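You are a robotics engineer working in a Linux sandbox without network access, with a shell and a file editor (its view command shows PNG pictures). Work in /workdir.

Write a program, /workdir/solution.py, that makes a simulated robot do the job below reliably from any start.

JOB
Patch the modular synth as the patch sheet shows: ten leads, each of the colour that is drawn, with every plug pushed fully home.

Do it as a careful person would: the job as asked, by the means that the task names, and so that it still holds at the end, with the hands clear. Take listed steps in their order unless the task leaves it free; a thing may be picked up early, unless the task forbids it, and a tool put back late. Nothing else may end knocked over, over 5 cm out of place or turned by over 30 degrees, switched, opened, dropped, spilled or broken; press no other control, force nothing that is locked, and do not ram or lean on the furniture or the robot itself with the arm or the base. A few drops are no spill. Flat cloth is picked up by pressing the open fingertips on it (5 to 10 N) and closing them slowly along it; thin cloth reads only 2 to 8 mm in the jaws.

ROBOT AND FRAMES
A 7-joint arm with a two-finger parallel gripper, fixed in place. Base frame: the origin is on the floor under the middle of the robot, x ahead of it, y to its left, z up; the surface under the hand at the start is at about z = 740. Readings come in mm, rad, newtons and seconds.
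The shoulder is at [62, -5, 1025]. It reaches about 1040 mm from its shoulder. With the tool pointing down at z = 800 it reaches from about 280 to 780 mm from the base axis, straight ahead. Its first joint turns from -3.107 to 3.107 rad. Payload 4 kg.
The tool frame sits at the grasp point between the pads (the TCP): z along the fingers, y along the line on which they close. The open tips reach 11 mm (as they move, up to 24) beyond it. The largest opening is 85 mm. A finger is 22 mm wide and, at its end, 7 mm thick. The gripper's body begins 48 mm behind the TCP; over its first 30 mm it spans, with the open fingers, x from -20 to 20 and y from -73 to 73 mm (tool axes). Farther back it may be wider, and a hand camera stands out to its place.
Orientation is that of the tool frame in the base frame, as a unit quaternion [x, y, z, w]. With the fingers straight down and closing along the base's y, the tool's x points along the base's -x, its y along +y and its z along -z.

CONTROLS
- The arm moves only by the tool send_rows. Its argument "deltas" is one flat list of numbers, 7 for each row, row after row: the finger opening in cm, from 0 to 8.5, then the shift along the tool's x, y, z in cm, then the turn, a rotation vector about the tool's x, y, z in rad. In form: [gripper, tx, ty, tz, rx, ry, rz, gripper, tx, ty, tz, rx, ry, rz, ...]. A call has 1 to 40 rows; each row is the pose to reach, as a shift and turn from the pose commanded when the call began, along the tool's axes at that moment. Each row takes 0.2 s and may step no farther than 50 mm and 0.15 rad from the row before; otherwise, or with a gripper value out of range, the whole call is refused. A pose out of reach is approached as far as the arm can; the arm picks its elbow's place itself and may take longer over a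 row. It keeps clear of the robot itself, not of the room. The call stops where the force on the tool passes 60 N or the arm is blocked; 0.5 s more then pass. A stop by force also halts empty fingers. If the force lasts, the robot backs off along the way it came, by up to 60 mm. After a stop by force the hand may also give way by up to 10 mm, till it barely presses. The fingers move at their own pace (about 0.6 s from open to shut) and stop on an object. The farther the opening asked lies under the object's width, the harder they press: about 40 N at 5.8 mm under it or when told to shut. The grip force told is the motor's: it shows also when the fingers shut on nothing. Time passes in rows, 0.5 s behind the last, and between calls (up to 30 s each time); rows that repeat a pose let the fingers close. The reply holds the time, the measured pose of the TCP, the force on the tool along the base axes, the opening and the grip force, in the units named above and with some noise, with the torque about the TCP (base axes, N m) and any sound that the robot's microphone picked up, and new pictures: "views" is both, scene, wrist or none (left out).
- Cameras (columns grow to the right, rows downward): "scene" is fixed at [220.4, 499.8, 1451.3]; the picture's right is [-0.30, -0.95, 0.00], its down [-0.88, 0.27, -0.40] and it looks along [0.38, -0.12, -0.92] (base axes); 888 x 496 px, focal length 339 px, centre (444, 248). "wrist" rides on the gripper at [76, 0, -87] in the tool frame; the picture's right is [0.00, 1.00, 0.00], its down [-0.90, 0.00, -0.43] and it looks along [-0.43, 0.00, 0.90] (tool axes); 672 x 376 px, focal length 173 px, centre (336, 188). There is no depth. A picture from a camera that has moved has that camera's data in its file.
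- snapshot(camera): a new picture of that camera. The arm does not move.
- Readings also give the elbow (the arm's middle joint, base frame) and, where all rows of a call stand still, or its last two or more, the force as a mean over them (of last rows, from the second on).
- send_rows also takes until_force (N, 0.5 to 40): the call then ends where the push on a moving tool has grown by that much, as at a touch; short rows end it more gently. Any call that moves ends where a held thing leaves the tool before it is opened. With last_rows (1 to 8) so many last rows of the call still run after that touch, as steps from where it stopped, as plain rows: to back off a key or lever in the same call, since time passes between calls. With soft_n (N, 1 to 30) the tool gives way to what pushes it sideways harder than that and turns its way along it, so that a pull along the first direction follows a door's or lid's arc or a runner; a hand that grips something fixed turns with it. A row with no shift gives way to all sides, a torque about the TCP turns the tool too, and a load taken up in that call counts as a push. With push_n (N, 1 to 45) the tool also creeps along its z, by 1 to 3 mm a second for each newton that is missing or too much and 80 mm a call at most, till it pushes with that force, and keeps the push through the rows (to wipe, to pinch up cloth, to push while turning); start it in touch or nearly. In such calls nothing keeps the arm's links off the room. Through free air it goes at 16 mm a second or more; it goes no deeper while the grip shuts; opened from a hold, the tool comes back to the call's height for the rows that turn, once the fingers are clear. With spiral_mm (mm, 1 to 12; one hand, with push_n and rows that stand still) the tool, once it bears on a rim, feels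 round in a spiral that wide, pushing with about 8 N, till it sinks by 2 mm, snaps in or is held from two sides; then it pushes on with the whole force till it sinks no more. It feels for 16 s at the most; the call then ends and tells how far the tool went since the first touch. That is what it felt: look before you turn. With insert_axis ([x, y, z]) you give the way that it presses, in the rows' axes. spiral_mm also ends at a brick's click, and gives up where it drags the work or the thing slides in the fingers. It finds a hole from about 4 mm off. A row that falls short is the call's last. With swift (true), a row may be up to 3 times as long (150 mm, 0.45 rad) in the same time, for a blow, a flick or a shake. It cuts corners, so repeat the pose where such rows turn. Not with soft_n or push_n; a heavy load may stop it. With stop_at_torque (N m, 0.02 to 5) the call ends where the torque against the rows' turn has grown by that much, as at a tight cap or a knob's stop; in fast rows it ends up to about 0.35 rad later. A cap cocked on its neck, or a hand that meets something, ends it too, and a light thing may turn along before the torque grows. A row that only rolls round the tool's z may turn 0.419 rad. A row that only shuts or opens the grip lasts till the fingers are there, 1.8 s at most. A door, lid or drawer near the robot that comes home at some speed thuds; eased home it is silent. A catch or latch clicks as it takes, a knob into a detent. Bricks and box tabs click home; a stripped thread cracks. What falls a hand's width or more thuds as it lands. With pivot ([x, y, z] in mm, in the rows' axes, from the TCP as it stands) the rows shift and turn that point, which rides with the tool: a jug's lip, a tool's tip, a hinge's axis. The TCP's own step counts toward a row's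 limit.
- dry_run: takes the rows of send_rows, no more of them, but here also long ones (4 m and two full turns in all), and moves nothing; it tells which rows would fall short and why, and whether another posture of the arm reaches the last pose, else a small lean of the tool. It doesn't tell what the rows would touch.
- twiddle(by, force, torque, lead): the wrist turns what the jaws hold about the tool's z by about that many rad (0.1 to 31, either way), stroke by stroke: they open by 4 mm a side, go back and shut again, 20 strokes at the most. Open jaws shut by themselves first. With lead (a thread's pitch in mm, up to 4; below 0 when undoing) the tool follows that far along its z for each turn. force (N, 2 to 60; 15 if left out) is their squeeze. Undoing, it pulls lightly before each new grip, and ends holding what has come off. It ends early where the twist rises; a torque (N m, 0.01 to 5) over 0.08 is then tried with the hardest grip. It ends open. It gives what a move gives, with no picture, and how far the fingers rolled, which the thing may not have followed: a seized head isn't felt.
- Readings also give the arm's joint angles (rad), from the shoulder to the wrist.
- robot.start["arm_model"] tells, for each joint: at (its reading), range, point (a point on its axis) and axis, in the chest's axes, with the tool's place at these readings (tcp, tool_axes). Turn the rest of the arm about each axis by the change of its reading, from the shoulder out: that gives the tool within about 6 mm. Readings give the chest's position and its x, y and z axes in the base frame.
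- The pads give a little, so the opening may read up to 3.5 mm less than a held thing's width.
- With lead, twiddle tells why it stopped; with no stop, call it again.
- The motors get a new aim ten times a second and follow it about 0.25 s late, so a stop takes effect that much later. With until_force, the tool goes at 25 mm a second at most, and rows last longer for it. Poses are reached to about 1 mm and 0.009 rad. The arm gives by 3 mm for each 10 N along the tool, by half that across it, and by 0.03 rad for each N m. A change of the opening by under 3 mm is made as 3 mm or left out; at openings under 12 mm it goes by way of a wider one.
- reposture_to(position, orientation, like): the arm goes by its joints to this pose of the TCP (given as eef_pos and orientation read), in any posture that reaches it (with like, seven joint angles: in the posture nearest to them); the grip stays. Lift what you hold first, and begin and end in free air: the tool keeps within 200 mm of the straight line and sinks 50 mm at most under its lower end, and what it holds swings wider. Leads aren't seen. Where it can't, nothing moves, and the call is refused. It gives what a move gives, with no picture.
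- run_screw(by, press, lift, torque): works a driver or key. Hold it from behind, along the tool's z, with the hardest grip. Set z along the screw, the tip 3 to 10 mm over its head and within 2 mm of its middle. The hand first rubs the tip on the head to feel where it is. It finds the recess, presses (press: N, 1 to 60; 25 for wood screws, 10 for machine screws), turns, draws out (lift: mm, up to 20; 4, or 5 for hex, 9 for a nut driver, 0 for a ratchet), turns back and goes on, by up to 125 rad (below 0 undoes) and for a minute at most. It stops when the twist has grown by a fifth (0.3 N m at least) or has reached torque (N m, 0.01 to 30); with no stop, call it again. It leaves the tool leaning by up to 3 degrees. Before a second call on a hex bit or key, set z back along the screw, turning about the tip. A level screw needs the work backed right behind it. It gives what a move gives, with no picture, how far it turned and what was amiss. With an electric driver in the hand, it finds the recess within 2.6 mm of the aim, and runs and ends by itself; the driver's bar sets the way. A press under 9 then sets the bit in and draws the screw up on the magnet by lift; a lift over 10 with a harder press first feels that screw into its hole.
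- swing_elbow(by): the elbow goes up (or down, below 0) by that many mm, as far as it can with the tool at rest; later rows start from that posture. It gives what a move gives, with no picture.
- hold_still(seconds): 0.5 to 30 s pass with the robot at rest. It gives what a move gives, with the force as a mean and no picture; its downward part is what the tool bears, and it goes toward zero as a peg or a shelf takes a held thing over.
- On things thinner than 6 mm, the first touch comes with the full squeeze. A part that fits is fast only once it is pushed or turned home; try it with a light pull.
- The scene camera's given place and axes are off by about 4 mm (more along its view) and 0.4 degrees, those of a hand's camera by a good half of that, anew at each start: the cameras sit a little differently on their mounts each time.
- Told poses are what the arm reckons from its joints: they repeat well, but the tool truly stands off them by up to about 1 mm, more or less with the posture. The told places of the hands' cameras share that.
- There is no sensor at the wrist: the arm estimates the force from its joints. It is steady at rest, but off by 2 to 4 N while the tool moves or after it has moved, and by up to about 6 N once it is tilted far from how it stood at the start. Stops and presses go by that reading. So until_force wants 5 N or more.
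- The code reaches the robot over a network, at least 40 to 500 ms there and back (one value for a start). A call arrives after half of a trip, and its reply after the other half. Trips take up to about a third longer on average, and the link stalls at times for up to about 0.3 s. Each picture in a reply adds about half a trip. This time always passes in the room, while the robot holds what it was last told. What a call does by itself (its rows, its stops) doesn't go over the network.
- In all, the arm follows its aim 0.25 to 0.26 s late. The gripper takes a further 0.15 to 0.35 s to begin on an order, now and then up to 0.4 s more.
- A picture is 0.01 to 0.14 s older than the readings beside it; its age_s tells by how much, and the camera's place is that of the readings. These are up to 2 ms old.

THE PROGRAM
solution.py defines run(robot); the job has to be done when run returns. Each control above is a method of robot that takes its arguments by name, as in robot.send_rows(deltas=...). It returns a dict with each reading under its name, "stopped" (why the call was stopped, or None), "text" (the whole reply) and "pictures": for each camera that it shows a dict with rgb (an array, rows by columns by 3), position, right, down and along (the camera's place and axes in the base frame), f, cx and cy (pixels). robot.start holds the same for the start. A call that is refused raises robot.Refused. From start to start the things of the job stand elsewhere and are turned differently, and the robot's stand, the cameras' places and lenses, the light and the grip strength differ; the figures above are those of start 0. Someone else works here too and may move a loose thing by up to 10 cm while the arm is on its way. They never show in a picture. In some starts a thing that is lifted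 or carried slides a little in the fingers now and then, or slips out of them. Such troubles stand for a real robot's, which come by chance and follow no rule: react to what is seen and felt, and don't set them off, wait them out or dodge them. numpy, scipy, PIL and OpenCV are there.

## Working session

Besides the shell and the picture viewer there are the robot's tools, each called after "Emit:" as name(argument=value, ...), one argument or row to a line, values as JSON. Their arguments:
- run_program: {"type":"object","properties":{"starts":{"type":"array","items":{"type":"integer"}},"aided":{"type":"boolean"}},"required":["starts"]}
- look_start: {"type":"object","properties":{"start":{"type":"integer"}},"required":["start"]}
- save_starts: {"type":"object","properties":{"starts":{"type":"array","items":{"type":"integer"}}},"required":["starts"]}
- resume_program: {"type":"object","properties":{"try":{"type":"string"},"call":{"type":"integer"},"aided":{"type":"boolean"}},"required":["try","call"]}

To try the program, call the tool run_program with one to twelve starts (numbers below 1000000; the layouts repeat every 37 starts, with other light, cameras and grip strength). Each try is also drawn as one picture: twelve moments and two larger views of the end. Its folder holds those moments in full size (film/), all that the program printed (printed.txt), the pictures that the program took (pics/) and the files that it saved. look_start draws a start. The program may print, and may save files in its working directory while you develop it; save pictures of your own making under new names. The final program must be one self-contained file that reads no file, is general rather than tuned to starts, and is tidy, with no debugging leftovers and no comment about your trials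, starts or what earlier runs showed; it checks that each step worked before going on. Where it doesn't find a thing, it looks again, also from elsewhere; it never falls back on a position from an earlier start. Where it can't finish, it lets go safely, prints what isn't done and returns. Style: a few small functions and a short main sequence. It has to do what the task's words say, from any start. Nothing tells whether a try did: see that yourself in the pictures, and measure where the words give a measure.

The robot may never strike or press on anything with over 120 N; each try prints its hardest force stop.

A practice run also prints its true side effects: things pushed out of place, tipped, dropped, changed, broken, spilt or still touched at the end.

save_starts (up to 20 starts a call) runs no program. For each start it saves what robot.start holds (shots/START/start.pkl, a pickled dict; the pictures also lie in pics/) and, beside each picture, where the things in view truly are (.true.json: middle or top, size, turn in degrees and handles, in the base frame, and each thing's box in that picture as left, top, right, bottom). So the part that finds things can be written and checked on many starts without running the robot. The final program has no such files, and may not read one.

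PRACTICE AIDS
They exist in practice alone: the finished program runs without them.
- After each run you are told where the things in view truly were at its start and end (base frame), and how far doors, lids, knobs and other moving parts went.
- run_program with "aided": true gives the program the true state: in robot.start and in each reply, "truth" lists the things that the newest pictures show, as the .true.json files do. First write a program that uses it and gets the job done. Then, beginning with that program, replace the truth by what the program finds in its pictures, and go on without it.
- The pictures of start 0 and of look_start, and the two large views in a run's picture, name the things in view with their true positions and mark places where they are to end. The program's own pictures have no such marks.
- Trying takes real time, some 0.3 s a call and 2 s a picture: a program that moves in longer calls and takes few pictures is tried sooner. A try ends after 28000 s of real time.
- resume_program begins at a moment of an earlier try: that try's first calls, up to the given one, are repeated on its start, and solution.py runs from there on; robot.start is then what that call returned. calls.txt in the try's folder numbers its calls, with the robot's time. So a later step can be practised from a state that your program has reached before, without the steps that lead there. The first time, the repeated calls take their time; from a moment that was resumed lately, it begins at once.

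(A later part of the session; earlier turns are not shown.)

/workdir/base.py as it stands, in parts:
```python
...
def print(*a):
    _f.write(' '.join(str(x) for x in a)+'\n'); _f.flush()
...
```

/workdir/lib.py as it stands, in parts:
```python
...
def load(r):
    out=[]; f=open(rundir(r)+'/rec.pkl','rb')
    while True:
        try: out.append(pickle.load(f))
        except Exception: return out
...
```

```bash
cd /workdir; cat src/50_plugs.py src/55_cords.py src/57_sheet.py
```

```text
# ---------------------------------------------------------------- finding plugs

def paint(view, colour):
    """How much each pixel looks like the colour of a lead, from 0 to about 1."""
    if colour not in view.paints:
        rgb = cv2.GaussianBlur(view.rgb.astype(np.float32), (0, 0), 0.6) / view.grey.astype(np.float32)
        level = rgb.mean(2)
        chroma = (rgb - level[..., None]) / (level[..., None] + 0.15)
        strength = np.linalg.norm(chroma, axis=2)
        if colour == "white":
            ground = cv2.medianBlur(np.clip(level * 90, 1, 255).astype(np.uint8), 35) / np.float32(90)
            amount = np.clip((level / np.maximum(ground, 0.6) - 1.02) / 0.22, 0, 1) * np.clip(2.5 - strength / 0.08, 0, 1)
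        else:
            hue = np.array(LEAD_TINTS[colour], np.float32) - np.mean(LEAD_TINTS[colour])
            hue = hue / (np.mean(LEAD_TINTS[colour]) + 0.15)
            along = chroma @ unit(hue)
            aside = np.sqrt(np.maximum(strength ** 2 - along ** 2, 0))
            glare = 1 + np.clip((np.median(view.rgb, 2) - 235) / 20, 0, 1)
            amount = np.clip((along - 4 * np.maximum(aside - 0.04 - 0.16 * along, 0)) * glare / np.linalg.norm(hue), 0, 1.1)
        view.paints[colour] = amount.astype(np.float32)
    return view.paints[colour]


def outline():
    """Points just in and just outside a plug's outline, as factors of five vectors, and their weights."""
    edges = [(u, r, 0, 0, 1) for u, r in PROFILE] + [(HALF_BODY, r, np.sqrt(30 - r * r), 1, 0) for r in (2.8, 3.4, 4.0)]
    points = np.array([(1, u, side * (r + out * gap * across), bulge, out * gap * ahead, -out)
                       for u, r, bulge, ahead, across in edges
                       for side in (-1, 1) for gap in (0.8, 1.9, 3.0) for out in (-1, 1) if r - gap * across > 0], np.float32)
    return points[:, :5].T.copy(), 2 * points[:, 5] / len(points)


def likeness(view, colour, middles, axes, shape=outline()):
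    """How well plugs with these middles and axes fit the view: about 0.7 at best."""
    middles, axes = (middles - view.place[:3, 3]) @ view.place[:3, :3], axes @ view.place[:3, :3]
    sight = unit(middles)
    facing = (axes * sight).sum(1, keepdims=True)
    ahead = unit(axes - facing * sight)
    vectors = np.stack([middles, axes, np.cross(ahead, sight), np.abs(facing) * ahead, ahead]).T.astype(np.float32)
    x, y, z = vectors @ shape[0]
    scale = np.float32(view.f) / np.maximum(z, 1)
    seen = cv2.remap(paint(view, colour), x * scale + np.float32(view.centre[0]), y * scale + np.float32(view.centre[1]), cv2.INTER_LINEAR)
    return seen @ shape[1]


def heading(yaw, pitch=0.0):
    return np.stack([np.cos(yaw) * np.cos(pitch), np.sin(yaw) * np.cos(pitch), -np.sin(pitch) + 0 * yaw], -1)


def resting_height(pitch):
    dip = np.sin(pitch)
    return np.maximum(PLUG_RADIUS * np.cos(pitch) + HALF_BODY * np.abs(dip), 1.7 + TIP * dip)


def climb(score, crowd, spread, rounds=14):
    """The best of a crowd of guesses after some rounds of ever smaller changes, and its score."""
    rng = np.random.default_rng(0)
    for k in range(rounds):
        best = crowd[np.argsort(-score(crowd))[:max(4, 24 - 3 * k)]]
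        children = best[rng.integers(len(best), size=200)] + rng.normal(size=(200, len(spread))) * spread * 0.8 ** k
        crowd = np.vstack([best, best.mean(0), children])
    scores = score(crowd)
    return crowd[scores.argmax()], scores.max()


def fit_plug(views, colour, seed, eye):
    """The plug near the sight line from eye to seed: (x, y, z, yaw, pitch, how well it fits)."""
    def score(plugs):
        lift = plugs[:, 2] - resting_height(plugs[:, 4])
        fits = np.sort([likeness(view, colour, plugs[:, :3], heading(*plugs[:, 3:].T)) for view in views], 0)
        fit = np.average(fits, 0, [0.25 if len(views) > 2 else 1] + [1] * (len(views) - 1))
        return fit - 0.002 * np.sqrt(np.abs(lift) + 1) - 0.02 * np.maximum(-1 - lift, 0) - 0.04 * plugs[:, 4] ** 2

    rng, n = np.random.default_rng(1), 900
    rise = 45 * rng.random(n) ** 4 * (len(views) > 1)
    places = seed + np.outer(rise, (eye - seed) / (eye - seed)[2]) + rng.normal(size=(n, 3)) * (2.5, 2.5, 0)
    crowd = np.column_stack([places, rng.uniform(-np.pi, np.pi, n), rng.normal(size=n) * rise / 60])
    found = climb(score, crowd, np.array([2, 2, 1.5, 0.15, 0.12]), 8)[0]
    flipped = np.r_[found[:3] - 4 * heading(*found[3:]), found[3] + np.pi, -found[4]]
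    return max((np.hstack(climb(score, plug[None], np.array([2, 2, 1.5, 0.1, 0.12]))) for plug in (found, flipped)), key=lambda plug: plug[5])


def on_synth(points, margin=0.0):
    return (np.abs(points[..., 1]) < 192 + margin) & (points[..., 0] > -21 - margin)


def blobs(view, colour):
    """Places just over the table at which the view shows something shaped like a plug."""
    grid = np.moveaxis(np.mgrid[-330:200:2, -660:440:2, 6:7][..., 0], 0, -1).astype(float)
    image = view.sample(paint(view, colour), grid)
    blob = cv2.GaussianBlur(image, (0, 0), 2) - cv2.GaussianBlur(image, (0, 0), 8)
    peaks = (blob == cv2.dilate(blob, np.ones((7, 7)))) & (blob > 0.17) & ~on_synth(grid)
    nudges = np.mgrid[-2:3:2, -2:3:2, 0:1, 0:2 * np.pi:np.pi / 12].reshape(4, -1).T
    return [place for place in grid[peaks] if view.shows(place)
            and likeness(view, colour, place + nudges[:, :3], heading(nudges[:, 3])).max() > 0.33]


def find_plugs(views, colour, near=None, within=np.inf):
    """The loose plugs of one colour that the views agree on, best fit first."""
    found = []
    for view in views:
        for seed in blobs(view, colour):
            known = any(np.linalg.norm(view.pixels(plug[:3]) - view.pixels(seed)) < 6 for plug in found)
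            if known or near is not None and np.linalg.norm(seed - near[:3]) > within:
                continue
            witnesses = sorted((other for other in views if other.shows(seed)), key=lambda other: np.linalg.norm(other.place[:3, 3] - seed))
            plug = fit_plug(witnesses[:4], colour, seed, view.place[:3, 3])
            if plug[5] > 0.3 and not on_synth(plug[:3]):
                found.append(plug)
    plugs = []
    for plug in sorted(found, key=lambda plug: -plug[5]):
        if all(np.linalg.norm(plug[:3] - other[:3]) > 10 for other in plugs):
            plugs.append(plug)
    return plugs


def strands(view, colour):
    """The thin lines of a colour in the view, and where the fingers do not hide them."""
    if (colour, "thin") not in view.paints:
        thin = cv2.GaussianBlur(cv2.morphologyEx(paint(view, colour), cv2.MORPH_TOPHAT, np.ones((19, 19))), (0, 0), 1.0)
        free = view.past_fingers(np.dstack(np.indices(thin.shape)[::-1]))
        view.paints[colour, "thin"] = np.dstack([np.sqrt(np.clip(thin, 0, 0.7)), free]).astype(np.float32)
    return view.paints[colour, "thin"]


def trace_cord(views, colour, start, length):
    """Points along the cord that begins with two given ones: the smooth line that the views best agree on."""
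    rng = np.random.default_rng(0)
    paths, scores = start[None], np.zeros(1)
    for _ in range(length // 6):
        parents = rng.integers(len(paths), size=3000)
        before = unit(paths[parents, -1] - paths[parents, -2])
        after = unit(before + 0.22 * rng.normal(size=before.shape))
        points = paths[parents, -1] + 6 * after
        seen, free = np.moveaxis([view.sample(strands(view, colour), points) for view in views], -1, 0)
        weights = free / [np.linalg.norm(points - view.place[:3, 3], axis=1) for view in views]
        agreement = ((weights * seen).sum(0) / (weights.sum(0) + 0.002)) ** 2
        gains = scores[parents] + agreement - 0.5 * (1 - (before * after).sum(1)) - (points[:, 2] < 0)
        order = np.argsort(-gains)
        distinct = np.unique(np.round(points[order] / 1.5) @ (1, 1e3, 1e6), return_index=True)[1]
        best = order[np.sort(distinct)[:200]]
        paths, scores = np.concatenate([paths[parents[best]], points[best, None]], 1), gains[best]
    return paths[0]


def cord_of(views, colour, plug, length):
    return trace_cord(views, colour, plug[:3] - np.outer((14, 20), heading(*plug[3:5])), length)


def plug_of(views, colour, cord, plugs):
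    """Of the loose plugs, the one on the cord that leaves a jack (as a list), and none that is joined to another of them."""
    gaps = {}
    for k, plug in enumerate(plugs):
        if np.linalg.norm(plug[:3] - cord[1]) < LEAD_LENGTH + 15:
            back = obstacles(cord_of(views, colour, plug, LEAD_LENGTH)[-15:])
            gap = min(np.linalg.norm(plug[:3] - cord[-1]), back.query(cord[1])[0])
            if gap < 30 or all(back.query(other[:3])[0] > 25 for other in plugs if other is not plug):
                gaps[k] = gap
    return [plugs[min(gaps, key=gaps.get)]] if gaps else []


def emptiness(views, jack, colour):
    """Above zero if the views show the jack's hole rather than a plug of this colour in it; one at most."""
    body = jack_at(jack, np.arange(4, 21, 4))
    witnesses = [view for view in views if view.shows(body[2], 10)]
    signs = [len(jack_marks(view, [jack], 1.5)) - view.sample(paint(view, colour), body).mean() for view in witnesses]
    return np.mean(signs or [0])


def stretches(cord):
    """Fairly level places on the last part of a cord, in the form of plugs that fit by zero."""
    ways = unit(cord[2:] - cord[:-2])
    places = np.column_stack([cord[1:-1], np.arctan2(ways[:, 1], ways[:, 0]), -np.arcsin(ways[:, 2]), np.zeros(len(ways))])
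    return [place for place in places[-20:-7:2] if abs(place[4]) < deg(50)]


def refit_stretch(views, colour, stretch):
    """A stretch of cord, corrected by closer views."""
    def score(places):
        points = places[:, None, :3] + heading(*places[:, 3:].T)[:, None] * np.arange(-12, 13, 4)[:, None]
        seen = np.mean([view.sample(strands(view, colour), points)[..., 0] for view in views], (0, 2))
        return seen - 0.0005 * ((places - stretch[:5]) ** 2).sum(1)

    place, fit = climb(score, stretch[None, :5], np.array([4, 4, 4, 0.15, 0.15]))
    log("stretch", stretch, place, round(fit, 2))  #DEV
    if fit < 0.3:
        raise Trouble("the cord is not where it was")
    return np.r_[place, 0]
# ---------------------------------------------------------------- reading the patch sheet

def on_sheet(places, columns, down):
    """Points of the drawing, so far below its row of knobs, for places (x, y, yaw) of that row's middle."""
    back, left, up = (np.multiply.outer(columns - 5.5, DRAWN_PITCH * ACROSS) - np.multiply.outer(down, SHEET_SLOPE)).T
    x, y, yaw = np.moveaxis(places, -1, 0)[..., None]
    cos, sin = np.cos(yaw), np.sin(yaw)
    return np.stack(np.broadcast_arrays(x + back * cos - left * sin, y + back * sin + left * cos, SHEET_KNOBS[2] + up), -1)


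def find_sheet(views):
    """The sheet's place at which twelve dark discs lie where the knobs are drawn, with the modules' tints between them."""
    columns, tints = np.arange(12), tones(MODULE_TINTS)[:, 1:]
    images = [cv2.GaussianBlur(tones(view.rgb), (0, 0), 4) for view in views]

    def score(places):
        total = 0
        for view, image in zip(views, images):
            discs, gaps = (view.sample(image, on_sheet(places, columns + shift, 0)) for shift in (0, 0.5))
            hues = gaps[:, ::2, 1:] - gaps[:, ::2, 1:].mean(1, keepdims=True)
            total = total + np.clip(gaps - discs, 0, 0.5)[:, :-1, 0].mean(1) + (hues * (tints - tints.mean(0))).sum((1, 2))
        return total

    places = np.mgrid[-50:91:4, -141:142:3, -0.21:0.211:0.03].reshape(3, -1).T + (*SHEET_KNOBS[:2], 0)
    return climb(score, places, np.array([2, 2, 0.01]))[0]


def read_sheet(views, place):
    """The leads drawn, each as (colour, lower column, upper column); None if they are not all made out."""
    def tones_at(columns, down):
        return np.median([tones(view.sample(view.rgb, on_sheet(place, columns, down))) for view in views], 0)

    def drawn(lower, upper):
        start, end = np.array([lower * DRAWN_PITCH, DRAWN_ROWS[0]]), np.array([upper * DRAWN_PITCH, DRAWN_ROWS[1]])
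        points, aside = np.linspace(start, end, 40)[5:-5], 4.5 * unit(end - start)[::-1] * (1, -1)
        left, line, right = (tones_at(across / DRAWN_PITCH, down) for side in (-1, 0, 1) for across, down in [(points + side * aside).T])
        return np.linalg.norm(np.median(2 * line - left - right, 0) * (3, 1, 1)) ** 0.5

    paper = np.median(tones_at(np.linspace(0, 11, 40), PAPER_ROW), 0) - tones(PAPER)
    dots = np.array([tones_at(np.arange(12), down) for down in DRAWN_ROWS]) - paper
    inks = np.linalg.norm((dots[:, :, None] - tones([*INKS.values(), BARE_JACK])) * (2, 1, 1), axis=3).argmin(2)
    log("sheet", place, inks.ravel()); read_sheet.dbg = dots, drawn  #DEV
    patch = []
    for k, colour in enumerate(INKS):
        lowers, uppers = (np.flatnonzero(row == k).tolist() for row in inks)
        if len(lowers) != len(uppers) or len(lowers) > 5:
            return None
        uppers = max(itertools.permutations(uppers), key=lambda order: sum(map(drawn, lowers, order)))
        patch += [(colour, lower, upper) for lower, upper in zip(lowers, uppers)]
    return sorted(patch, key=lambda lead: lead[1]) if len(patch) == LEADS else None
```

```bash
cd /workdir; cat src/60_plan.py
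```

```text
# ---------------------------------------------------------------- planning

def room_gap(arm, points):
    """How far points are from the table, the synth with its knobs, the sheet and the walls."""
    x, y, z = np.moveaxis(points, -1, 0)
    up, out = (points - JACK_Z * UP) @ SLOPE, (points - JACK_Z * UP) @ NORMAL
    knobs = np.linalg.norm(np.maximum([out - 16, np.abs(up - 76) - 9, np.abs(y) - 175], 0), axis=0)
    back, left = ((points - (*arm.sheet[:2], 0)) @ heading(arm.sheet[2] + turn) for turn in (0, np.pi / 2))
    sheet = np.max([0.5 * (z - SHEET_KNOBS[2]) - 0.866 * back - 8, -135 - back, np.abs(left) - 218, z - 370], 0)
    return np.min([z, synth_gap(points), knobs, sheet, 375 - y, 320 - x], 0)


def cramp(arm, poses):
    """How near the poses bring the arm to folding up, to its full stretch or to a straight wrist, where it swings about."""
    frames = matrix(np.atleast_2d(poses))
    span = frames[:, :3, 3] - WRIST * frames[:, :3, 2] - arm.shoulder
    reach, left = np.linalg.norm(span, axis=1, keepdims=True), unit(np.cross(UP, span))
    along = (UPPER_ARM ** 2 - FOREARM ** 2 + reach ** 2) / (2 * reach)
    forearm = unit(span - along * unit(span) - np.sqrt(np.maximum(UPPER_ARM ** 2 - along ** 2, 0)) * np.cross(unit(span), left))
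    back, aside = ((frames[:, :3, 2] * way).sum(1) for way in (np.cross(left, forearm), left))
    return max(370 - reach.min(), 0) ** 2 / 550 + max(reach.max() - 715, 0) / 2 + max(0.5 - np.hypot(np.maximum(back, 0), aside).min(), 0) ** 2 / 0.005


def is_free(arm, poses):
    """Whether at all these poses the hand is clear of the room and the plugs in jacks, and the arm not too cramped."""
    balls, radii = carried(poses, HAND_BALLS[:, :3]), HAND_BALLS[:, 3]
    return (np.all(room_gap(arm, balls) > radii) and cramp(arm, poses) < 9
            and np.all(arm.plugs.query(balls, distance_upper_bound=70)[0] > radii + PLUG_RADIUS))


def brushing(arm, poses):
    """How deep the hand would reach into cords in the air; the fingers, which can hook them, count most."""
    return (np.maximum(10 - arm.cord_gaps(poses), 0) * np.where(HAND_BALLS[:, 2] > -40, 1, 0.12)).sum()


def strains(arm, paths):
    """For each path, how awkward the postures along it would be; infinite where the arm fails or meets the room."""
    paths = [[arm.pose, *between([arm.pose, *path], 45.0, 0.16)] for path in paths]
    q, to_work, total = np.tile(arm.q, (len(paths), 1)), np.linalg.inv(arm.work), 0
    for step in range(max(map(len, paths))):
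        q, joints, miss = arm.joints.towards(q, arm.work @ matrix(np.array([path[min(step, len(path) - 1)] for path in paths])))
        shoulder, elbow, wrist = apply(to_work, joints[:, [1, 3, 5]]).transpose(1, 0, 2)
        strain = 3 * np.maximum(elbow_aside(shoulder, elbow, wrist) - 70, 0) + 400 * np.maximum(np.abs(q[:, [4, 6]]) - (1.7, 2.8), 0).sum(1)
        clear = room_gap(arm, np.linspace(elbow, wrist, 4)).min(0) > 60
        total = total + np.where((miss < 10) & (clear | (step < 2)), strain, np.inf) / 30
    return total + strain


def rank(arm, paths, tether=None):
    """(cost, path) for the few best of the paths that are clear, by length, cords brushed and postures.

    A tether is (x, y, z, length): where the held lead's other end is fixed, and how far the hand may go from there.
    """
    priced, here = {}, arm.pose
    for path in paths:
        poses = np.array([here, *between([here, *path], 20.0, 0.2)])
        slack = tether is None or np.linalg.norm(poses[:, :3] - tether[:3], axis=1).max() < max(tether[3] + 10, np.linalg.norm(here[:3] - tether[:3]) + 5)
        if slack and is_free(arm, poses[min(2, len(poses) - 1):]):
            length = np.linalg.norm(np.diff(poses, axis=0) * (1, 1, 1, 100, 100, 100), axis=1).sum()
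            priced[round(length + 8 * brushing(arm, poses) + 300 * cramp(arm, poses))] = path
    costs = [cost for cost in sorted(priced) if cost < min(priced) + 500][:40]
    totals = costs + strains(arm, [priced[cost] for cost in costs]) if costs else []
    return [(totals[k], priced[costs[k]]) for k in np.argsort(totals)[:3] if totals[k] < np.inf]


def routes(arm, *ends, heights=(70, 130, 170, HIGH, 260), fronts=(np.inf, -175), tether=None):
    """The best ways out to one of the fronts (x), up, across and down to the ends."""
    def gate(pose, top, style, front):
        turn = np.r_[pose[3], pose[4:] * style] if style is not None else np.r_[arm.bearing(pose), 0, abs(pose[5])]
        x = min(pose[0], front)
        return [np.r_[x, pose[1:3], turn]] * int(x < pose[0]) + [np.r_[x, pose[1], max(top, pose[2] - 40), turn]]

    choices = itertools.product(heights, (1, 0.5, 0, None), fronts, fronts)
    ways = [gate(arm.pose, top, style, out) + gate(ends[0], top, style, back)[::-1] for top, style, out, back in choices]
    ways += [[]] * (np.inf in fronts)
    return rank(arm, [way + list(ends) for way in ways], tether) if is_free(arm, ends) else []


def first_in_reach(arm, ranked):
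    return next((path for _, path in ranked if arm.reaches(path)), None)


def best_option(arm, options, **limits):
    """Of options (cost, thing, ends), the thing and the way to its ends that are cheapest together, or None."""
    best, bounds = (np.inf, None), [cost + cramp(arm, ends) + 1 for cost, _, ends in options]
    for k in np.argsort(bounds)[:40]:
        cost, thing, ends = options[k]
        if bounds[k] < best[0]:
            ranked = [(total, path) for total, path in routes(arm, *ends, **limits)[:2] if cost + total / 300 < best[0]]
            path = first_in_reach(arm, ranked)
            best = (cost + ranked[0][0] / 300, (thing, path)) if path else best
    return best[1]


def turned_round(plug):
    return np.r_[plug[:3], plug[3] + np.pi, -plug[4], plug[5:]]


def clutter(views, points):
    """How surely leads lie at each of the points, from 0 to 1; far more on the synth."""
    seen = [np.where(view.past_fingers(view.pixels(points)), np.max([view.sample(paint(view, colour), points) for colour in LEAD_TINTS], 0), 1)
            for view in views]
    return np.clip(np.min(seen, 0) * 2.5 - 0.5, 0, 1) + 9 * (synth_gap(points) < 1)


def grasp_pose(plug, yaw, tilt, back=0.0):
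    """The hand pose that takes a plug by the back half of its body, or so much farther back, as deep as the table allows."""
    pose = np.array([0, 0, 0, yaw, 0, tilt])
    turn, lean = matrix(pose)[:3, :3], np.clip((tilt + plug[4]) / deg(35), 0, 1)
    depth = 18 + abs(back) / 8 if plug[5] else 12
    pose = shifted(pose, plug[:3] - (6.5 * lean + back) * heading(*plug[3:5]) - turn @ (-5 * lean, 0, depth))
    return shifted(pose, max(0.5 - apply(matrix(pose), FINGERTIPS)[:, 2].min(), 0) * UP)


def hover(grasp):
    """The pose from which a grasp is looked at and entered."""
    return shifted(grasp, 14 * UP - 55 * matrix(grasp)[:3, 2])


def orbit(pose, plug, angle):
    """The pose swung round the level line through a plug."""
    turn = Rotation.from_rotvec(angle * heading(pose[3])).as_matrix()
    return pose_of(rigid(turn, plug[:3] - turn @ plug[:3]) @ matrix(pose), pose[3])


def crowding(views, grasp, opening):
    """How much of other things lies where the fingers would come down or close."""
    grid = np.mgrid[-12:11:3, 8.5:opening / 2 + 7.6:1.5, 0:1].reshape(3, -1).T
    x, y, z = apply(matrix(grasp), (-4, 0, 20))
    return clutter(views, apply(upright(x, y, max(z, 6), grasp[3]), np.vstack([grid, grid * (1, -1, 1)]))).sum() / 12


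def way_in(arm, grasp, tether):
    """How much a grasp's entry brushes cords, and the entry: from above, or under them from the plug's tip if a tether allows."""
    raised = shifted(grasp, 14 * UP)
    above, front = ([start, raised, grasp] for start in (hover(grasp), shifted(raised, 75 * heading(grasp[3]))))
    entries = [(brushing(arm, between([above[0], *above], 20.0)), above)]
    if tether is not None and entries[0][0] > 16 and np.linalg.norm(front[0][:3] - tether[:3]) < tether[3] and is_free(arm, front):
        entries.append((8 + brushing(arm, between([front[0], *front], 20.0)) / 3, front))
    return min(entries, key=lambda entry: entry[0])


def grasps(arm, plug, views, urge, tether):
    """(cost, (plug, opening), way in) for the grasps on a plug or a stretch of cord that are clear.

    The urge is how much is given for a grasp that will do for a jack: slanted and on the plug's body.
    """
    bearing, askew = arm.bearing(plug), [(skew, 27 * bool(plug[5])) for skew in range(-40, 41, 20)]
    holds = askew + [(skew, 0) for skew in range(-30, 31, 10) if plug[5]]
    failures = sum(np.linalg.norm(place - plug[:3]) < 20 for place in arm.shunned)
    straight = tether is not None and unit(plug[:2] - tether[:2]) @ heading(plug[3])[:2] > 0.92
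    for backwards, slant, (skew, tail) in itertools.product((False, True), SLANTS, holds):
        taken, thin = turned_round(plug) if backwards else plug, tail or not plug[5]
        yaw = bearing + wrap(taken[3] + deg(skew) - bearing)
        grasp = grasp_pose(taken, yaw, deg(slant) - taken[4] * (not backwards), -tail if backwards else tail)
        if abs(yaw - bearing) < deg(150) and is_free(arm, [hover(grasp), grasp]):
            fits = urge and slant >= LEAST_SLANT and not (backwards or thin)
            cost = (48 - slant) / 12 if fits else urge + abs(slant - 12) / 24 + backwards + tail / 9 + 6 * (not plug[5])
            crowd, opening = min((crowding(views, grasp, opening) + 0.15 * (opening != OPEN), opening)
                                 for opening in (NARROW, OPEN, WIDE) if opening > (10 if thin else 15) + 0.4 * abs(skew))
            brush, way = way_in(arm, grasp, tether if fits and straight else None)
            cost += (skew / (20 if thin else 10)) ** 2 + crowd * (3 + 2 * crowd) * (1 + failures) + brush / 4 + failures * (2 + failures)
            yield cost, (plug, opening), way


def plan_grasp(arm, plugs, views, urge, tether=None):
    """The best grasp within reach on one of the plugs: (plug, opening), and the way down.

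    Plugs on the left come first, and those that point away from the robot, whose leads will trail in front.
    """
    if not plugs:
        raise Trouble("no plug is seen")
    merits = np.array([plug[1] / 25 + 2 * np.cos(plug[3]) for plug in plugs])
    real = np.array([plug[5] > 0 for plug in plugs])
    handicaps = real * (merits.max(where=real, initial=-99) - merits)
    plan = best_option(arm, [(cost + handicap + (handicap / 4) ** 3, *rest) for plug, handicap in zip(plugs, handicaps)
                             for cost, *rest in grasps(arm, plug, views, urge, tether)])
    if not plan:
        raise Trouble("no way to take the lead")
    return plan


def tip_of(held):
    return held[0] + TIP * held[1]


def lined_up(held, twist):
    """A grip: the hand's rotation that points the held plug into the panel, twisted about it, and its tip in the tool frame."""
    turn = matrix(np.array([0, 0, 0, 0, 0, np.arctan2(held[1][2], held[1][0]) - np.pi / 4]))[:3, :3]
    return Rotation.from_rotvec(twist * NORMAL).as_matrix() @ turn, tip_of(held)


def grip_axes(grip):
    """For a lined-up plug: the way that the fingers close, the way up the panel across that, and the way in."""
    sideways = grip[0][:, 1]
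    return np.array([sideways, np.cross(NORMAL, sideways), -NORMAL])


def seat(grip, jack, out, aside=(0.0, 0.0)):
    """The hand pose that holds a lined-up plug over a jack, its tip this far out."""
    turn, tip = grip
    return pose_of(rigid(turn, jack_at(jack) + (*aside, -out) @ grip_axes(grip) - turn @ tip))


def lay_pose(arm, held, spot, raised=0.0):
    """The hand pose that lays the held plug at the spot (x, y, z, yaw, pitch), flat or with its tip raised by an angle."""
    middle, axis = held
    yaw = arm.bearing(spot) + wrap(spot[3] + np.pi * (axis[0] < 0) - arm.bearing(spot))
    pose = np.array([0, 0, 0, yaw, 0, np.arctan(axis[2] / axis[0]) + raised])
    pose = shifted(pose, spot[:3] + 20 * raised * UP - apply(matrix(pose), middle))
    return shifted(pose, max(0.5 - apply(matrix(pose), FINGERTIPS)[:, 2].min(), 0) * UP)


def retaking(arm, spot, turns):
    """How awkward it would be to take a plug for a jack at this spot, after one of these turns; infinite if it cannot be done."""
    poses = [pose for turn in turns for grasp in [grasp_pose(np.r_[spot, 1], spot[3] + turn, deg(48))] for pose in (grasp, hover(grasp))]
    return 1.5 * cramp(arm, poses) + brushing(arm, poses) / 8 if is_free(arm, poses) else np.inf


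def plan_laying(arm, views, tether, twins=()):
    """The way to a free spot at which the held plug can be laid down and then taken at a slant, even if its cord turns it back.

    The twins are the directions in which other plugs lie close by; it is not laid over them.
    """
    here, (ahead, left, _), options = apply(arm.hand, arm.held[0]), arm.hand[:3, :3] @ arm.held[1], []
    footprint = np.mgrid[-24:25:4, -16:17:4, 0:1].reshape(3, -1).T
    for x, y, yaw in itertools.product(range(-190, -60, 20), here[1] + np.arange(-200, 141, 20), deg(np.arange(-120, 106, 15))):
        spot = np.array([x, y, PLUG_RADIUS, yaw, 0])
        laid = lay_pose(arm, arm.held, spot)
        ends = [shifted(laid, 14 * UP), laid, hover(laid)]
        cost = np.linalg.norm(spot[:2] - here[:2]) / 80 + abs(laid[3] - arm.pose[3])
        cost += sum(max((spot[:2] - here[:2]) @ twin, 0) for twin in twins) / 12
        if tether is not None:
            away = spot[:3] - tether[:3]
            span = np.linalg.norm(away)
            cost += abs(wrap(yaw - np.arctan2(away[1], away[0]))) + abs(min(tether[3], RESTING_SPAN) - span) / 20 + 99 * (span > tether[3])
        if cost < 12 and abs(laid[3] - arm.bearing(spot)) < deg(135) and is_free(arm, ends):
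            cost += retaking(arm, spot, (0, np.clip(0.35 * wrap(np.arctan2(left, ahead) - yaw), -0.5, 0.5))) + brushing(arm, ends) / 4
            options.append((cost + 8 * clutter(views, apply(upright(x, y, 3, yaw), footprint)).mean(), spot, ends))
    plan = best_option(arm, options, heights=(50, 90, 130, 180), tether=tether)
    if not plan:
        raise Trouble("no place to lay the plug down")
    return plan[1][:-1]


def plan_ferry(arm, held, lane):
    """The way that lifts a lead clear of the table and lays it out along a lane, or None."""
    def aloft(x, y, reach):
        place = np.array([x, y, 365.0])
        tilt = np.arcsin(np.clip((np.linalg.norm((place - arm.shoulder)[:2]) - reach) / WRIST, 0, 0.8))
        return np.r_[place, arm.bearing(place), 0, tilt]

    backwards = held[1][0] < 0
    for far, raised, turn in itertools.product((80, 50, 20, -10), (0, 0.3, 0.6), (0.8, 0.6, -0.8)):
        spot = np.array([far - 260 * backwards, lane, PLUG_RADIUS, np.pi * backwards, 0])
        spot[3] += arm.bearing(spot) + turn
        laid, paths = lay_pose(arm, held, spot, raised), []
        if backwards or retaking(arm, spot, (-0.15, 0.15)) < 6:
            for reach in (370, 440, 510):
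                across = [aloft(x, y, reach) for x, y in zip((-130, -130, -130, -165), np.linspace(arm.pose[1], lane, 4))]
                way = across[:4 - backwards] + [aloft(far, lane, reach)] * int(backwards) + [shifted(laid, 20 * UP), laid, hover(laid)]
                paths += [way, [np.r_[arm.pose[:2], 280, arm.pose[3:]], *way]]
        path = first_in_reach(arm, rank(arm, paths))
        if path:
            return path[:-1]


def plan_carry(arm, held, jack, tether):
    """How to line the plug up, and the way to just over a jack: low to the lower row, from above to the upper row.

    A lead whose other end is loose goes well in front of the synth, so that this end comes to lie in the open.
    One that has to cross its own cord does so high over its first plug, where the cord cannot wind round the fingers.
    """
    crosses = tether is not None and tether[1] < jack_at(jack)[1]
    crossing, options = [pose_deg(-40, tether[1] - 45, 210, -25, 28)] if crosses else [], []
    for twist in (0, 15, -15, 30, -30, 45, -45, 60):
        grip = lined_up(held, deg(twist))
        over = seat(grip, jack, 45 if jack[0] == LOWER else 25)
        for k, lead_in in enumerate([(-50, -35, 10), (-25, -10, 5)] if jack[0] == LOWER else [(-10, 0, 55), (-25, 0, 40), (-30, 0, 15)]):
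            ends = [*crossing, shifted(over, lead_in), over, seat(grip, jack, 6), seat(grip, jack, -12)]
            options += [(abs(twist) / 10 + k, grip, ends)] * bool(is_free(arm, ends))
    trailing = tether is None and arm.pose[1] < jack_at(jack)[1] - 150
    for fronts in [(-175,), (-145,)] * int(trailing) + [(np.inf, -175)]:
        plan = best_option(arm, options, heights=(80, 110, 150, 185), fronts=fronts, tether=tether)
        if plan:
            return plan[0][0], plan[1][:-2]
    raise Trouble("no way to the jack")
```

```bash
cd /workdir; ls runs/025_start97 | head -30; grep -n -i -E "short|SHIFTED|RELOCATE|swing|unwound|recentre|HEARD.*(thud|pop)" runs/025_start97/dbg.txt | cut -c1-250; grep -n -i -E "force|stopped" runs/025_start97/calls.txt | grep -v until_force | head; head -5 runs/025_start97/calls.txt
```

```text
calls.txt
cords_1032.pkl
cords_1071.pkl
cords_1114.pkl
cords_1152.pkl
cords_1196.pkl
cords_1232.pkl
cords_1270.pkl
cords_130.pkl
cords_162.pkl
cords_193.pkl
cords_233.pkl
cords_264.pkl
cords_294.pkl
cords_330.pkl
cords_34.pkl
cords_371.pkl
cords_401.pkl
cords_443.pkl
cords_482.pkl
cords_512.pkl
cords_549.pkl
cords_592.pkl
cords_621.pkl
cords_663.pkl
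cords_67.pkl
cords_701.pkl
cords_746.pkl
cords_776.pkl
cords_814.pkl
1:[3 10s 6r] unwound [ 0.74  0.06 -0.09  2.01 -0.01  0.46  0.01] None [-139.67    7.32  300.4    -0.      0.      0.61]
2:[13 28s 18r] swing 114 [ 1.7   0.73  0.73  1.6  -0.03  0.66 -1.02]
23:[86 171s 126r] swing 76 [-0.45  0.96 -0.43  1.25 -0.01  0.72  1.  ]
47:[166 321s 263r] swing 127 [ 0.69  0.83 -0.67  1.67  0.13  0.67 -0.24]
57:[197 385s 329r] swing 127 [ 0.73  0.95 -0.74  1.33  0.48  1.24  2.28]
62:[209 407s 342r] swing 69 [ 0.9   0.86 -0.38  1.33  0.19  1.17  2.49]
70:[244 476s 416r] HEARD thud
71:[245 478s 417r] recentre [ 0.17 -3.4  -6.14]
77:[269 524s 447r] swing 139 [ 0.2   0.91 -0.75  1.55  0.22  0.86 -0.04]
86:[298 586s 504r] swing 161 [ 1.91  0.83  0.84  2.09 -0.09  0.06 -0.98]
94:[317 635s 541r] swing 74 [ 0.71  0.58 -0.53  1.34  0.41  1.07 -0.47]
99:[336 676s 585r] swing 143 [ 1.89  0.81  0.73  2.11  0.79  0.28 -2.75]
108:[358 737s 642r] swing 64 [ 0.89  0.64 -0.45  1.2   0.41  1.13 -0.52]
117:[388 800s 713r] swing 97 [ 0.46  0.74 -0.53  1.68  0.47  0.86  0.94]
121:[405 835s 739r] swing 123 [-0.23  0.9  -0.53  2.05 -1.03  0.55  2.59]
122:[409 844s 743r] swing 246 [-0.54  1.16 -1.02  2.23 -1.25 -0.    3.08]
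125:[412 848s 753r] swing 131 [-0.25  0.92 -0.56  2.05 -1.01  0.53  2.56]
131:[430 908s 795r] swing 73 [ 1.33  0.52  0.61  1.44 -0.35  1.01  0.16]
136:[451 954s 856r] swing 177 [ 1.89  0.84  0.9   2.19  0.46  0.09 -2.33]
144:[469 1009s 904r] swing 66 [ 0.81  0.63 -0.47  1.23  0.39  1.11 -0.47]
148:[487 1052s 934r] swing 147 [ 2.12  0.7   0.85  2.26  0.14  0.15 -2.15]
154:[499 1085s 958r] swing 62 [ 1.37  0.59  0.41  1.95 -0.03  0.63 -1.48]
166:[536 1187s 1031r] swing 68 [ 0.59  0.53 -0.5   1.4   0.34  1.03 -0.31]
179:[592 1314s 1133r] recentre [-1.94 -0.96  2.53]
191:[627 1396s 1217r] swing 247 [ 1.68  1.13  1.1   2.28  0.39 -0.41 -2.1 ]
195:[634 1415s 1227r] swing 123 [ 1.32  1.02  0.55  1.87 -1.91 -0.38  0.59]
200:[645 1446s 1261r] swing 125 [ 0.49  1.   -0.75  1.25 -2.43 -1.1   2.68]
201:[647 1456s 1264r] swing 121 [ 0.34  0.63 -0.88  1.39 -2.55 -1.1   2.71]
202:[651 1472s 1270r] unwound [ 0.7   0.06 -0.12  2.02 -0.02  0.45  0.04] None [-136.11    8.57  299.13   -0.      0.01    0.61]
203:[663 1491s 1284r] recentre [-0.84 -0.76  3.33]
210:[674 1515s 1307r] swing 114 [-0.2   1.27 -0.63  1.15 -0.28  0.28  1.25]
216:[699 1599s 1386r] recentre [-1.86 -1.15 -2.37]
221:[704 1619s 1416r] swing 202 [ 1.56  1.1   1.13  1.58 -0.35  1.19 -1.72]
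222:[709 1626s 1420r] swing 116 [ 1.54  0.94  0.57  1.82  0.41  0.9  -2.85]
231:[733 1692s 1501r] swing 81 [ 0.64  0.63 -0.59  1.26  0.45  1.11 -0.41]
240:[763 1759s 1571r] swing 71 [-0.06  0.87 -0.4   1.34  0.1   0.98  1.62]
244:[781 1797s 1609r] swing 134 [ 1.13  1.28  0.89  1.09 -0.02  1.3  -2.42]
253:[801 1861s 1669r] swing 112 [ 0.26  0.62 -0.81  1.39  0.53  1.06 -0.29]
263:[832 1936s 1762r] swing 98 [ 1.01  0.94  0.59  1.36 -0.07  1.07 -1.81]
276:[875 2055s 1890r] swing 77 [ 0.55  0.64 -0.55  1.24  0.4   1.1  -0.27]
280:[893 2084s 1911r] recentre [ 0.55  1.95 -2.4 ]
289:[913 2161s 1984r] recentre [-1.62 -1.98 -3.97]
294:[930 2193s 2007r] swing 119 [ 1.4   0.94  0.57  1.85  0.55  0.79 -2.82]
302:[949 2252s 2084r] swing 92 [ 0.54  0.64 -0.66  1.29  0.49  1.09 -0.39]
312:[982 2331s 2154r] swing 69 [-0.3   0.98 -0.4   1.2  -0.01  0.74  0.95]
316:[1000 2364s 2180r] swing 152 [-0.66  1.   -0.72  1.7  -0.25  0.08  1.21]
325:[1026 2453s 2265r] recentre [-1.08  0.03 -2.87]
330:[1034 2484s 2297r] swing 163 [ 1.72  0.78  0.96  1.85 -0.12  0.68 -1.33]
331:[1039 2492s 2302r] swing 167 [ 1.46  1.01  0.8   1.87  0.33  0.66 -2.58]
336:[1051 2529s 2350r] swing 112 [ 0.38  0.8  -0.76  1.22  0.57  1.21 -0.35]
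352:[1101 2666s 2532r] swing 72 [ 0.34  0.64 -0.52  1.22  0.32  1.1  -0.  ]
364:[1139 2781s 2694r] swing 88 [ 0.18  0.61 -0.65  1.33  0.37  1.05  0.01]
369:[1158 2821s 2733r] swing 138 [ 1.37  0.79  0.74  1.99  0.2   0.67 -2.65]
380:[1183 2891s 2875r] swing 95 [ 0.3   0.65 -0.69  1.27  0.45  1.09 -0.16]
396:[1238 3032s 3035r] swing 141 [ 1.27  0.95  0.68  1.88  0.51  0.65 -2.7 ]
401:[1250 3067s 3090r] swing 110 [ 0.28  0.76 -0.73  1.28  0.56  1.12 -0.32]
1 0.2 s snapshot
2 0.9 s snapshot
3 10.1 s reposture_to
4 10.6 s dry_run
5 14.0 s send_rows
```

```bash
cd /workdir; ls runs/025_start97 | grep -v -E "cords_|state_"; cat runs/025_start97/printed.txt | tail -20 | cut -c1-300; cat t37.py; cat build.py; cat dev*.py 2>/dev/null | head -120
```

```text
calls.txt
dbg.txt
film
film.png
pics
printed.txt
rec.pkl
solution.py
from rp import *
def tr(run,state,a,b):
    L=load(run); W=pickle.load(open(f'runs/{run}/state_{state}.pkl','rb'))[1]['work']
    for i in range(a,b+1):
        n,kw,o=L[i]
        if n=='dry_run': continue
        T=np.linalg.inv(W)@rigid(Rotation.from_quat(o['orientation']).as_matrix(),o['eef_pos'])
        print(i,n[:5],len(kw.get('deltas',[]))//7,kw.get('until_force') or '',D(pose_of(T)),'F',(W[:3,:3].T@o['ft_force']).round(0),'M',(W[:3,:3].T@o['torque']).round(1),'w',o['grip_width'],'P' if o.get('pictures') else '',o.get('heard') or '',(o['stopped'] or '')[:60])
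if __name__=='__main__': tr(sys.argv[1],*map(int,sys.argv[2:5]))
import os,sys,glob,re
def source(dev=True,main=None):
    fs=sorted(glob.glob('/workdir/src/*.py'))
    s=''.join(open(f).read() for f in fs)
    if not dev:
        return ''.join(l for l in s.splitlines(True) if '#DEV' not in l)
    s+='\n'+(open(main).read() if main else '')
    return s
if __name__=='__main__':
    if sys.argv[1]=='final': s=source(False)
    else: s=f'_RESUME={os.environ.get("RESUME")!r}\n'+open('dev_head.py').read()+source(True,sys.argv[2] if len(sys.argv)>2 else None)+'\n_run=run\ndef run(robot):\n    import traceback\n    try: _run(Rec(robot))\n    except Exception: log(traceback.format_exc()); print("CRASH")\n'
    compile(s,'s','exec'); open('solution.py','w').write(s)
import pickle as _pk, time as _time, os as _os
import numpy as _np, cv2 as _cv
_np.set_printoptions(suppress=True, linewidth=200, precision=2)
_f = open('dbg.txt', 'w'); _n = [0, 0.]; _t0 = _time.time()
def log(*a):
    _f.write(f'[{_n[0]} {_n[1]:.0f}s {_time.time()-_t0:.0f}r] ' + ' '.join(str(x) for x in a) + '\n'); _f.flush()
_RES = _pk.load(open(_RESUME, 'rb')) if _RESUME else None
def _plain(o): return {k: v for k, v in o.__dict__.items() if k not in ('robot', 'joints', 'arm', 'reply', 'views')}
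def checkpoint(job):
    _pk.dump(({k: v for k, v in job.arm.robot.start.items() if k in ('arm_model', 'chest position')}, _plain(job.arm), _plain(job)), open(f'state_{_n[0]}.pkl', 'wb'))
def keep(job):
    _pk.dump((job.cords, job.arm.work, job.arm.mount, job.arm.grey), open(f'cords_{_n[0]}.pkl', 'wb'))
def resumed(job):
    if _RES:
        job.arm.__dict__.update(_RES[1]); job.__dict__.update(_RES[2]); job.survey()
    return bool(_RES)
class Rec:
    def __init__(s, robot):
        s.r = robot; s.Refused = robot.Refused; s.start = {**(_RES[0] if _RES else {}), **robot.start}; s.f = open('rec.pkl', 'wb'); s.put('start', {}, robot.start)
    def put(s, name, kw, o):
        o = dict(o)
        if o.get('pictures'):
            o['pictures'] = {k: {**p, 'rgb': _cv.imencode('.png', p['rgb'])[1]} for k, p in o['pictures'].items()}
        _pk.dump((name, kw, o), s.f); s.f.flush(); _n[1] = o.get('clock', _n[1])
    def __getattr__(s, name):
        def call(**kw):
            o = getattr(s.r, name)(**kw); _n[0] += 1; s.put(name, kw, o); return o
        return call
```

```bash
cd /workdir; cat rp.py; cat > stops.py <<'E'
from rp import *
import re
for run in sys.argv[1:]:
    L=load(run)
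    for i,(n,kw,o) in enumerate(L):
        s=o.get('stopped')
        f=np.linalg.norm(o.get('ft_force',[0,0,0]))
        if s and not kw.get('until_force') or f>45 or (s and 'grown' not in s and 'touch' not in s):
            print(run,i,n,kw.get('until_force'),round(f),str(s)[:200])
E
python3 stops.py 025_start97 | head -40
```

```text
from cordlib import *
import re,lib
class Fake:
    class Refused(Exception): pass
    def __init__(s,st): s.start=st
    def dry_run(s,deltas): return {}
def at(run,state):
    """arm and job at a STEP; dry runs always pass"""
    L=load(run); st=pickle.load(open(f'runs/{run}/state_{state}.pkl','rb')); arm=Arm(Fake({**st[0],**L[0][2]}))
    arm.__dict__.update(st[1]); k=max(i for i in range(state+1) if L[i][0]!='dry_run'); arm.read(L[k][2])
    arm.wary=False; job=Job(arm,PATCH); job.__dict__.update(st[2]); job.filled=set(job.filled)
    cs=[i for i in range(state+1) if L[i][2].get('pictures')][-6:]
    job.views=[v for v in views_of(run,cs,f'runs/{run}/state_{state}.pkl') if v.place[2,3]>270]
    m=re.search(rf'\[{state} .*STEP (\w+) \((\d), (\d+)\)',open(f'runs/{run}/dbg.txt').read())
    return arm,job,m[1],(int(m[2]),int(m[3]))
def replay(run,state):
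    """the same, on a robot that repeats the recorded replies"""
    arm,job,c,j=at(run,state); L=load(run)
    class R(Fake):
        n=state
        def __getattr__(s,name):
            def call(**kw):
                R.n+=1
                while L[R.n][0]=='dry_run': R.n+=1
                assert L[R.n][0]==name,(R.n,name,L[R.n][0]); return dec(L[R.n][2])
            return call
    arm.robot=R(None); return arm,job,c,j
def why(arm,poses):
    balls, radii = carried(poses, HAND_BALLS[:, :3]), HAND_BALLS[:, 3]
    g=room_gap(arm,balls)-radii; p=arm.plugs.query(balls, distance_upper_bound=70)[0]-radii-PLUG_RADIUS
    return f'room {g.min():.1f} {HAND_BALLS[g.min(0).argmin()]} plugs {p.min():.1f} {HAND_BALLS[p.min(0).argmin()]} cramp {cramp(arm,poses):.1f} brush {brushing(arm,poses):.0f}'
def pretend(arm,plug,path):
    """moves the model arm along the path and lets it hold the plug"""
    q=arm.q[None]
    for p in between([arm.pose,*path,path[-3]]): q=arm.joints.towards(q,arm.work@matrix(p[None]))[0]
    to=np.linalg.inv(matrix(path[-1])); ax=unit((to[:3,:3]@heading(*plug[3:5]))*(1,0,1)); arm.held=(apply(to,plug[:3])*(1,0,1),ax)
    arm.q=q[0]; arm.aim=arm.told=arm.work@matrix(path[-3]); arm.yaw=path[-3][3]
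def D(p): return np.r_[p[:3],np.degrees(p[3:])].round()
def think(run,state,urge):
    arm,job,col,jack=at(run,state); mate=job.mates[jack]; t=time.time()
    c=job.other_end(mate) if mate in job.filled else job.loose(col)
    try:
        (plug,op),path=plan_grasp(arm,c,job.views,urge,np.r_[jack_at(mate,30),250] if mate in job.filled else None)
        print(run,state,col,jack,'urge',urge,'plug',plug,op,'grasp',D(path[-1]),'from',D(path[-3])[:3],why(arm,path[-3:]),round(time.time()-t))
        pretend(arm,plug,path); tether=np.r_[jack_at(mate,30),250 if plug[5] else 180] if mate in job.filled else None; t=time.time()
        if arm.held[1][0]>0 and arm.held[1][2]>0.55 and plug[5] and arm.held[0][2]<30:
            grip,path=plan_carry(arm,arm.held,jack,tether); print('   carry',*[D(p) for p in path],why(arm,between([arm.pose,*path])),round(time.time()-t))
        else: print('   lay',D(plan_laying(arm,job.views,tether)[-1]),round(time.time()-t))
    except Trouble as e: print(run,state,'TROUBLE',e)
025_start97 171 send_rows 6 3 stopped in row 6: the force on the tool changed by as much as was asked; the commanded pose now lies on the row's line, as far along as the tool got
025_start97 205 send_rows 6 3 stopped in row 6: the force on the tool changed by as much as was asked; the commanded pose now lies on the row's line, as far along as the tool got
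025_start97 244 send_rows None 4 stopped in row 1: the force on the tool passed its limit at 190 N (the readings are from after the stop); the commanded pose is now the measured one
025_start97 314 send_rows 18 6 stopped in row 15: the force on the tool changed by as much as was asked; the commanded pose now lies on the row's line, as far along as the tool got
025_start97 350 send_rows 18 6 stopped in row 11: the force on the tool changed by as much as was asked; the commanded pose now lies on the row's line, as far along as the tool got
025_start97 355 send_rows 22 5 stopped in row 15: the force on the tool changed by as much as was asked; the commanded pose now lies on the row's line, as far along as the tool got
025_start97 386 send_rows 6 3 stopped in row 6: the force on the tool changed by as much as was asked; the commanded pose now lies on the row's line, as far along as the tool got
025_start97 427 send_rows 18 6 stopped in row 15: the force on the tool changed by as much as was asked; the commanded pose now lies on the row's line, as far along as the tool got
025_start97 497 send_rows 6 3 stopped in row 6: the force on the tool changed by as much as was asked; the commanded pose now lies on the row's line, as far along as the tool got
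025_start97 530 send_rows 9 3 stopped in row 9: the force on the tool changed by as much as was asked; the commanded pose now lies on the row's line, as far along as the tool got
025_start97 533 send_rows 18 5 stopped in row 16: the force on the tool changed by as much as was asked; the commanded pose now lies on the row's line, as far along as the tool got
025_start97 572 send_rows 18 8 stopped in row 11: the force on the tool changed by as much as was asked; the commanded pose now lies on the row's line, as far along as the tool got
025_start97 577 send_rows 22 7 stopped in row 13: the force on the tool changed by as much as was asked; the commanded pose now lies on the row's line, as far along as the tool got
025_start97 643 send_rows 18 5 stopped in row 16: the force on the tool changed by as much as was asked; the commanded pose now lies on the row's line, as far along as the tool got
025_start97 686 send_rows 18 6 stopped in row 14: the force on the tool changed by as much as was asked; the commanded pose now lies on the row's line, as far along as the tool got
025_start97 725 send_rows 18 6 stopped in row 12: the force on the tool changed by as much as was asked; the commanded pose now lies on the row's line, as far along as the tool got
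025_start97 795 send_rows 9 4 stopped in row 8: the force on the tool changed by as much as was asked; the commanded pose now lies on the row's line, as far along as the tool got
025_start97 798 send_rows 18 5 stopped in row 14: the force on the tool changed by as much as was asked; the commanded pose now lies on the row's line, as far along as the tool got
025_start97 867 send_rows 18 7 stopped in row 13: the force on the tool changed by as much as was asked; the commanded pose now lies on the row's line, as far along as the tool got
025_start97 872 send_rows 22 5 stopped in row 13: the force on the tool changed by as much as was asked; the commanded pose now lies on the row's line, as far along as the tool got
025_start97 908 send_rows 18 5 stopped in row 16: the force on the tool changed by as much as was asked; the commanded pose now lies on the row's line, as far along as the tool got
025_start97 946 send_rows 18 6 stopped in row 16: the force on the tool changed by as much as was asked; the commanded pose now lies on the row's line, as far along as the tool got
025_start97 1017 send_rows 18 5 stopped in row 16: the force on the tool changed by as much as was asked; the commanded pose now lies on the row's line, as far along as the tool got
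025_start97 1093 send_rows 18 7 stopped in row 11: the force on the tool changed by as much as was asked; the commanded pose now lies on the row's line, as far along as the tool got
025_start97 1136 send_rows 18 7 stopped in row 16: the force on the tool changed by as much as was asked; the commanded pose now lies on the row's line, as far along as the tool got
025_start97 1173 send_rows 9 2 stopped in row 9: the force on the tool changed by as much as was asked; the commanded pose now lies on the row's line, as far along as the tool got
025_start97 1175 send_rows 9 3 stopped in row 7: the force on the tool changed by as much as was asked; the commanded pose now lies on the row's line, as far along as the tool got
025_start97 1177 send_rows 9 2 stopped in row 8: the force on the tool changed by as much as was asked; the commanded pose now lies on the row's line, as far along as the tool got
025_start97 1179 send_rows 9 1 stopped in row 10: the force on the tool changed by as much as was asked; the commanded pose now lies on the row's line, as far along as the tool got
025_start97 1180 send_rows 18 5 stopped in row 15: the force on the tool changed by as much as was asked; the commanded pose now lies on the row's line, as far along as the tool got
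025_start97 1255 send_rows 18 5 stopped in row 16: the force on the tool changed by as much as was asked; the commanded pose now lies on the row's line, as far along as the tool got
```

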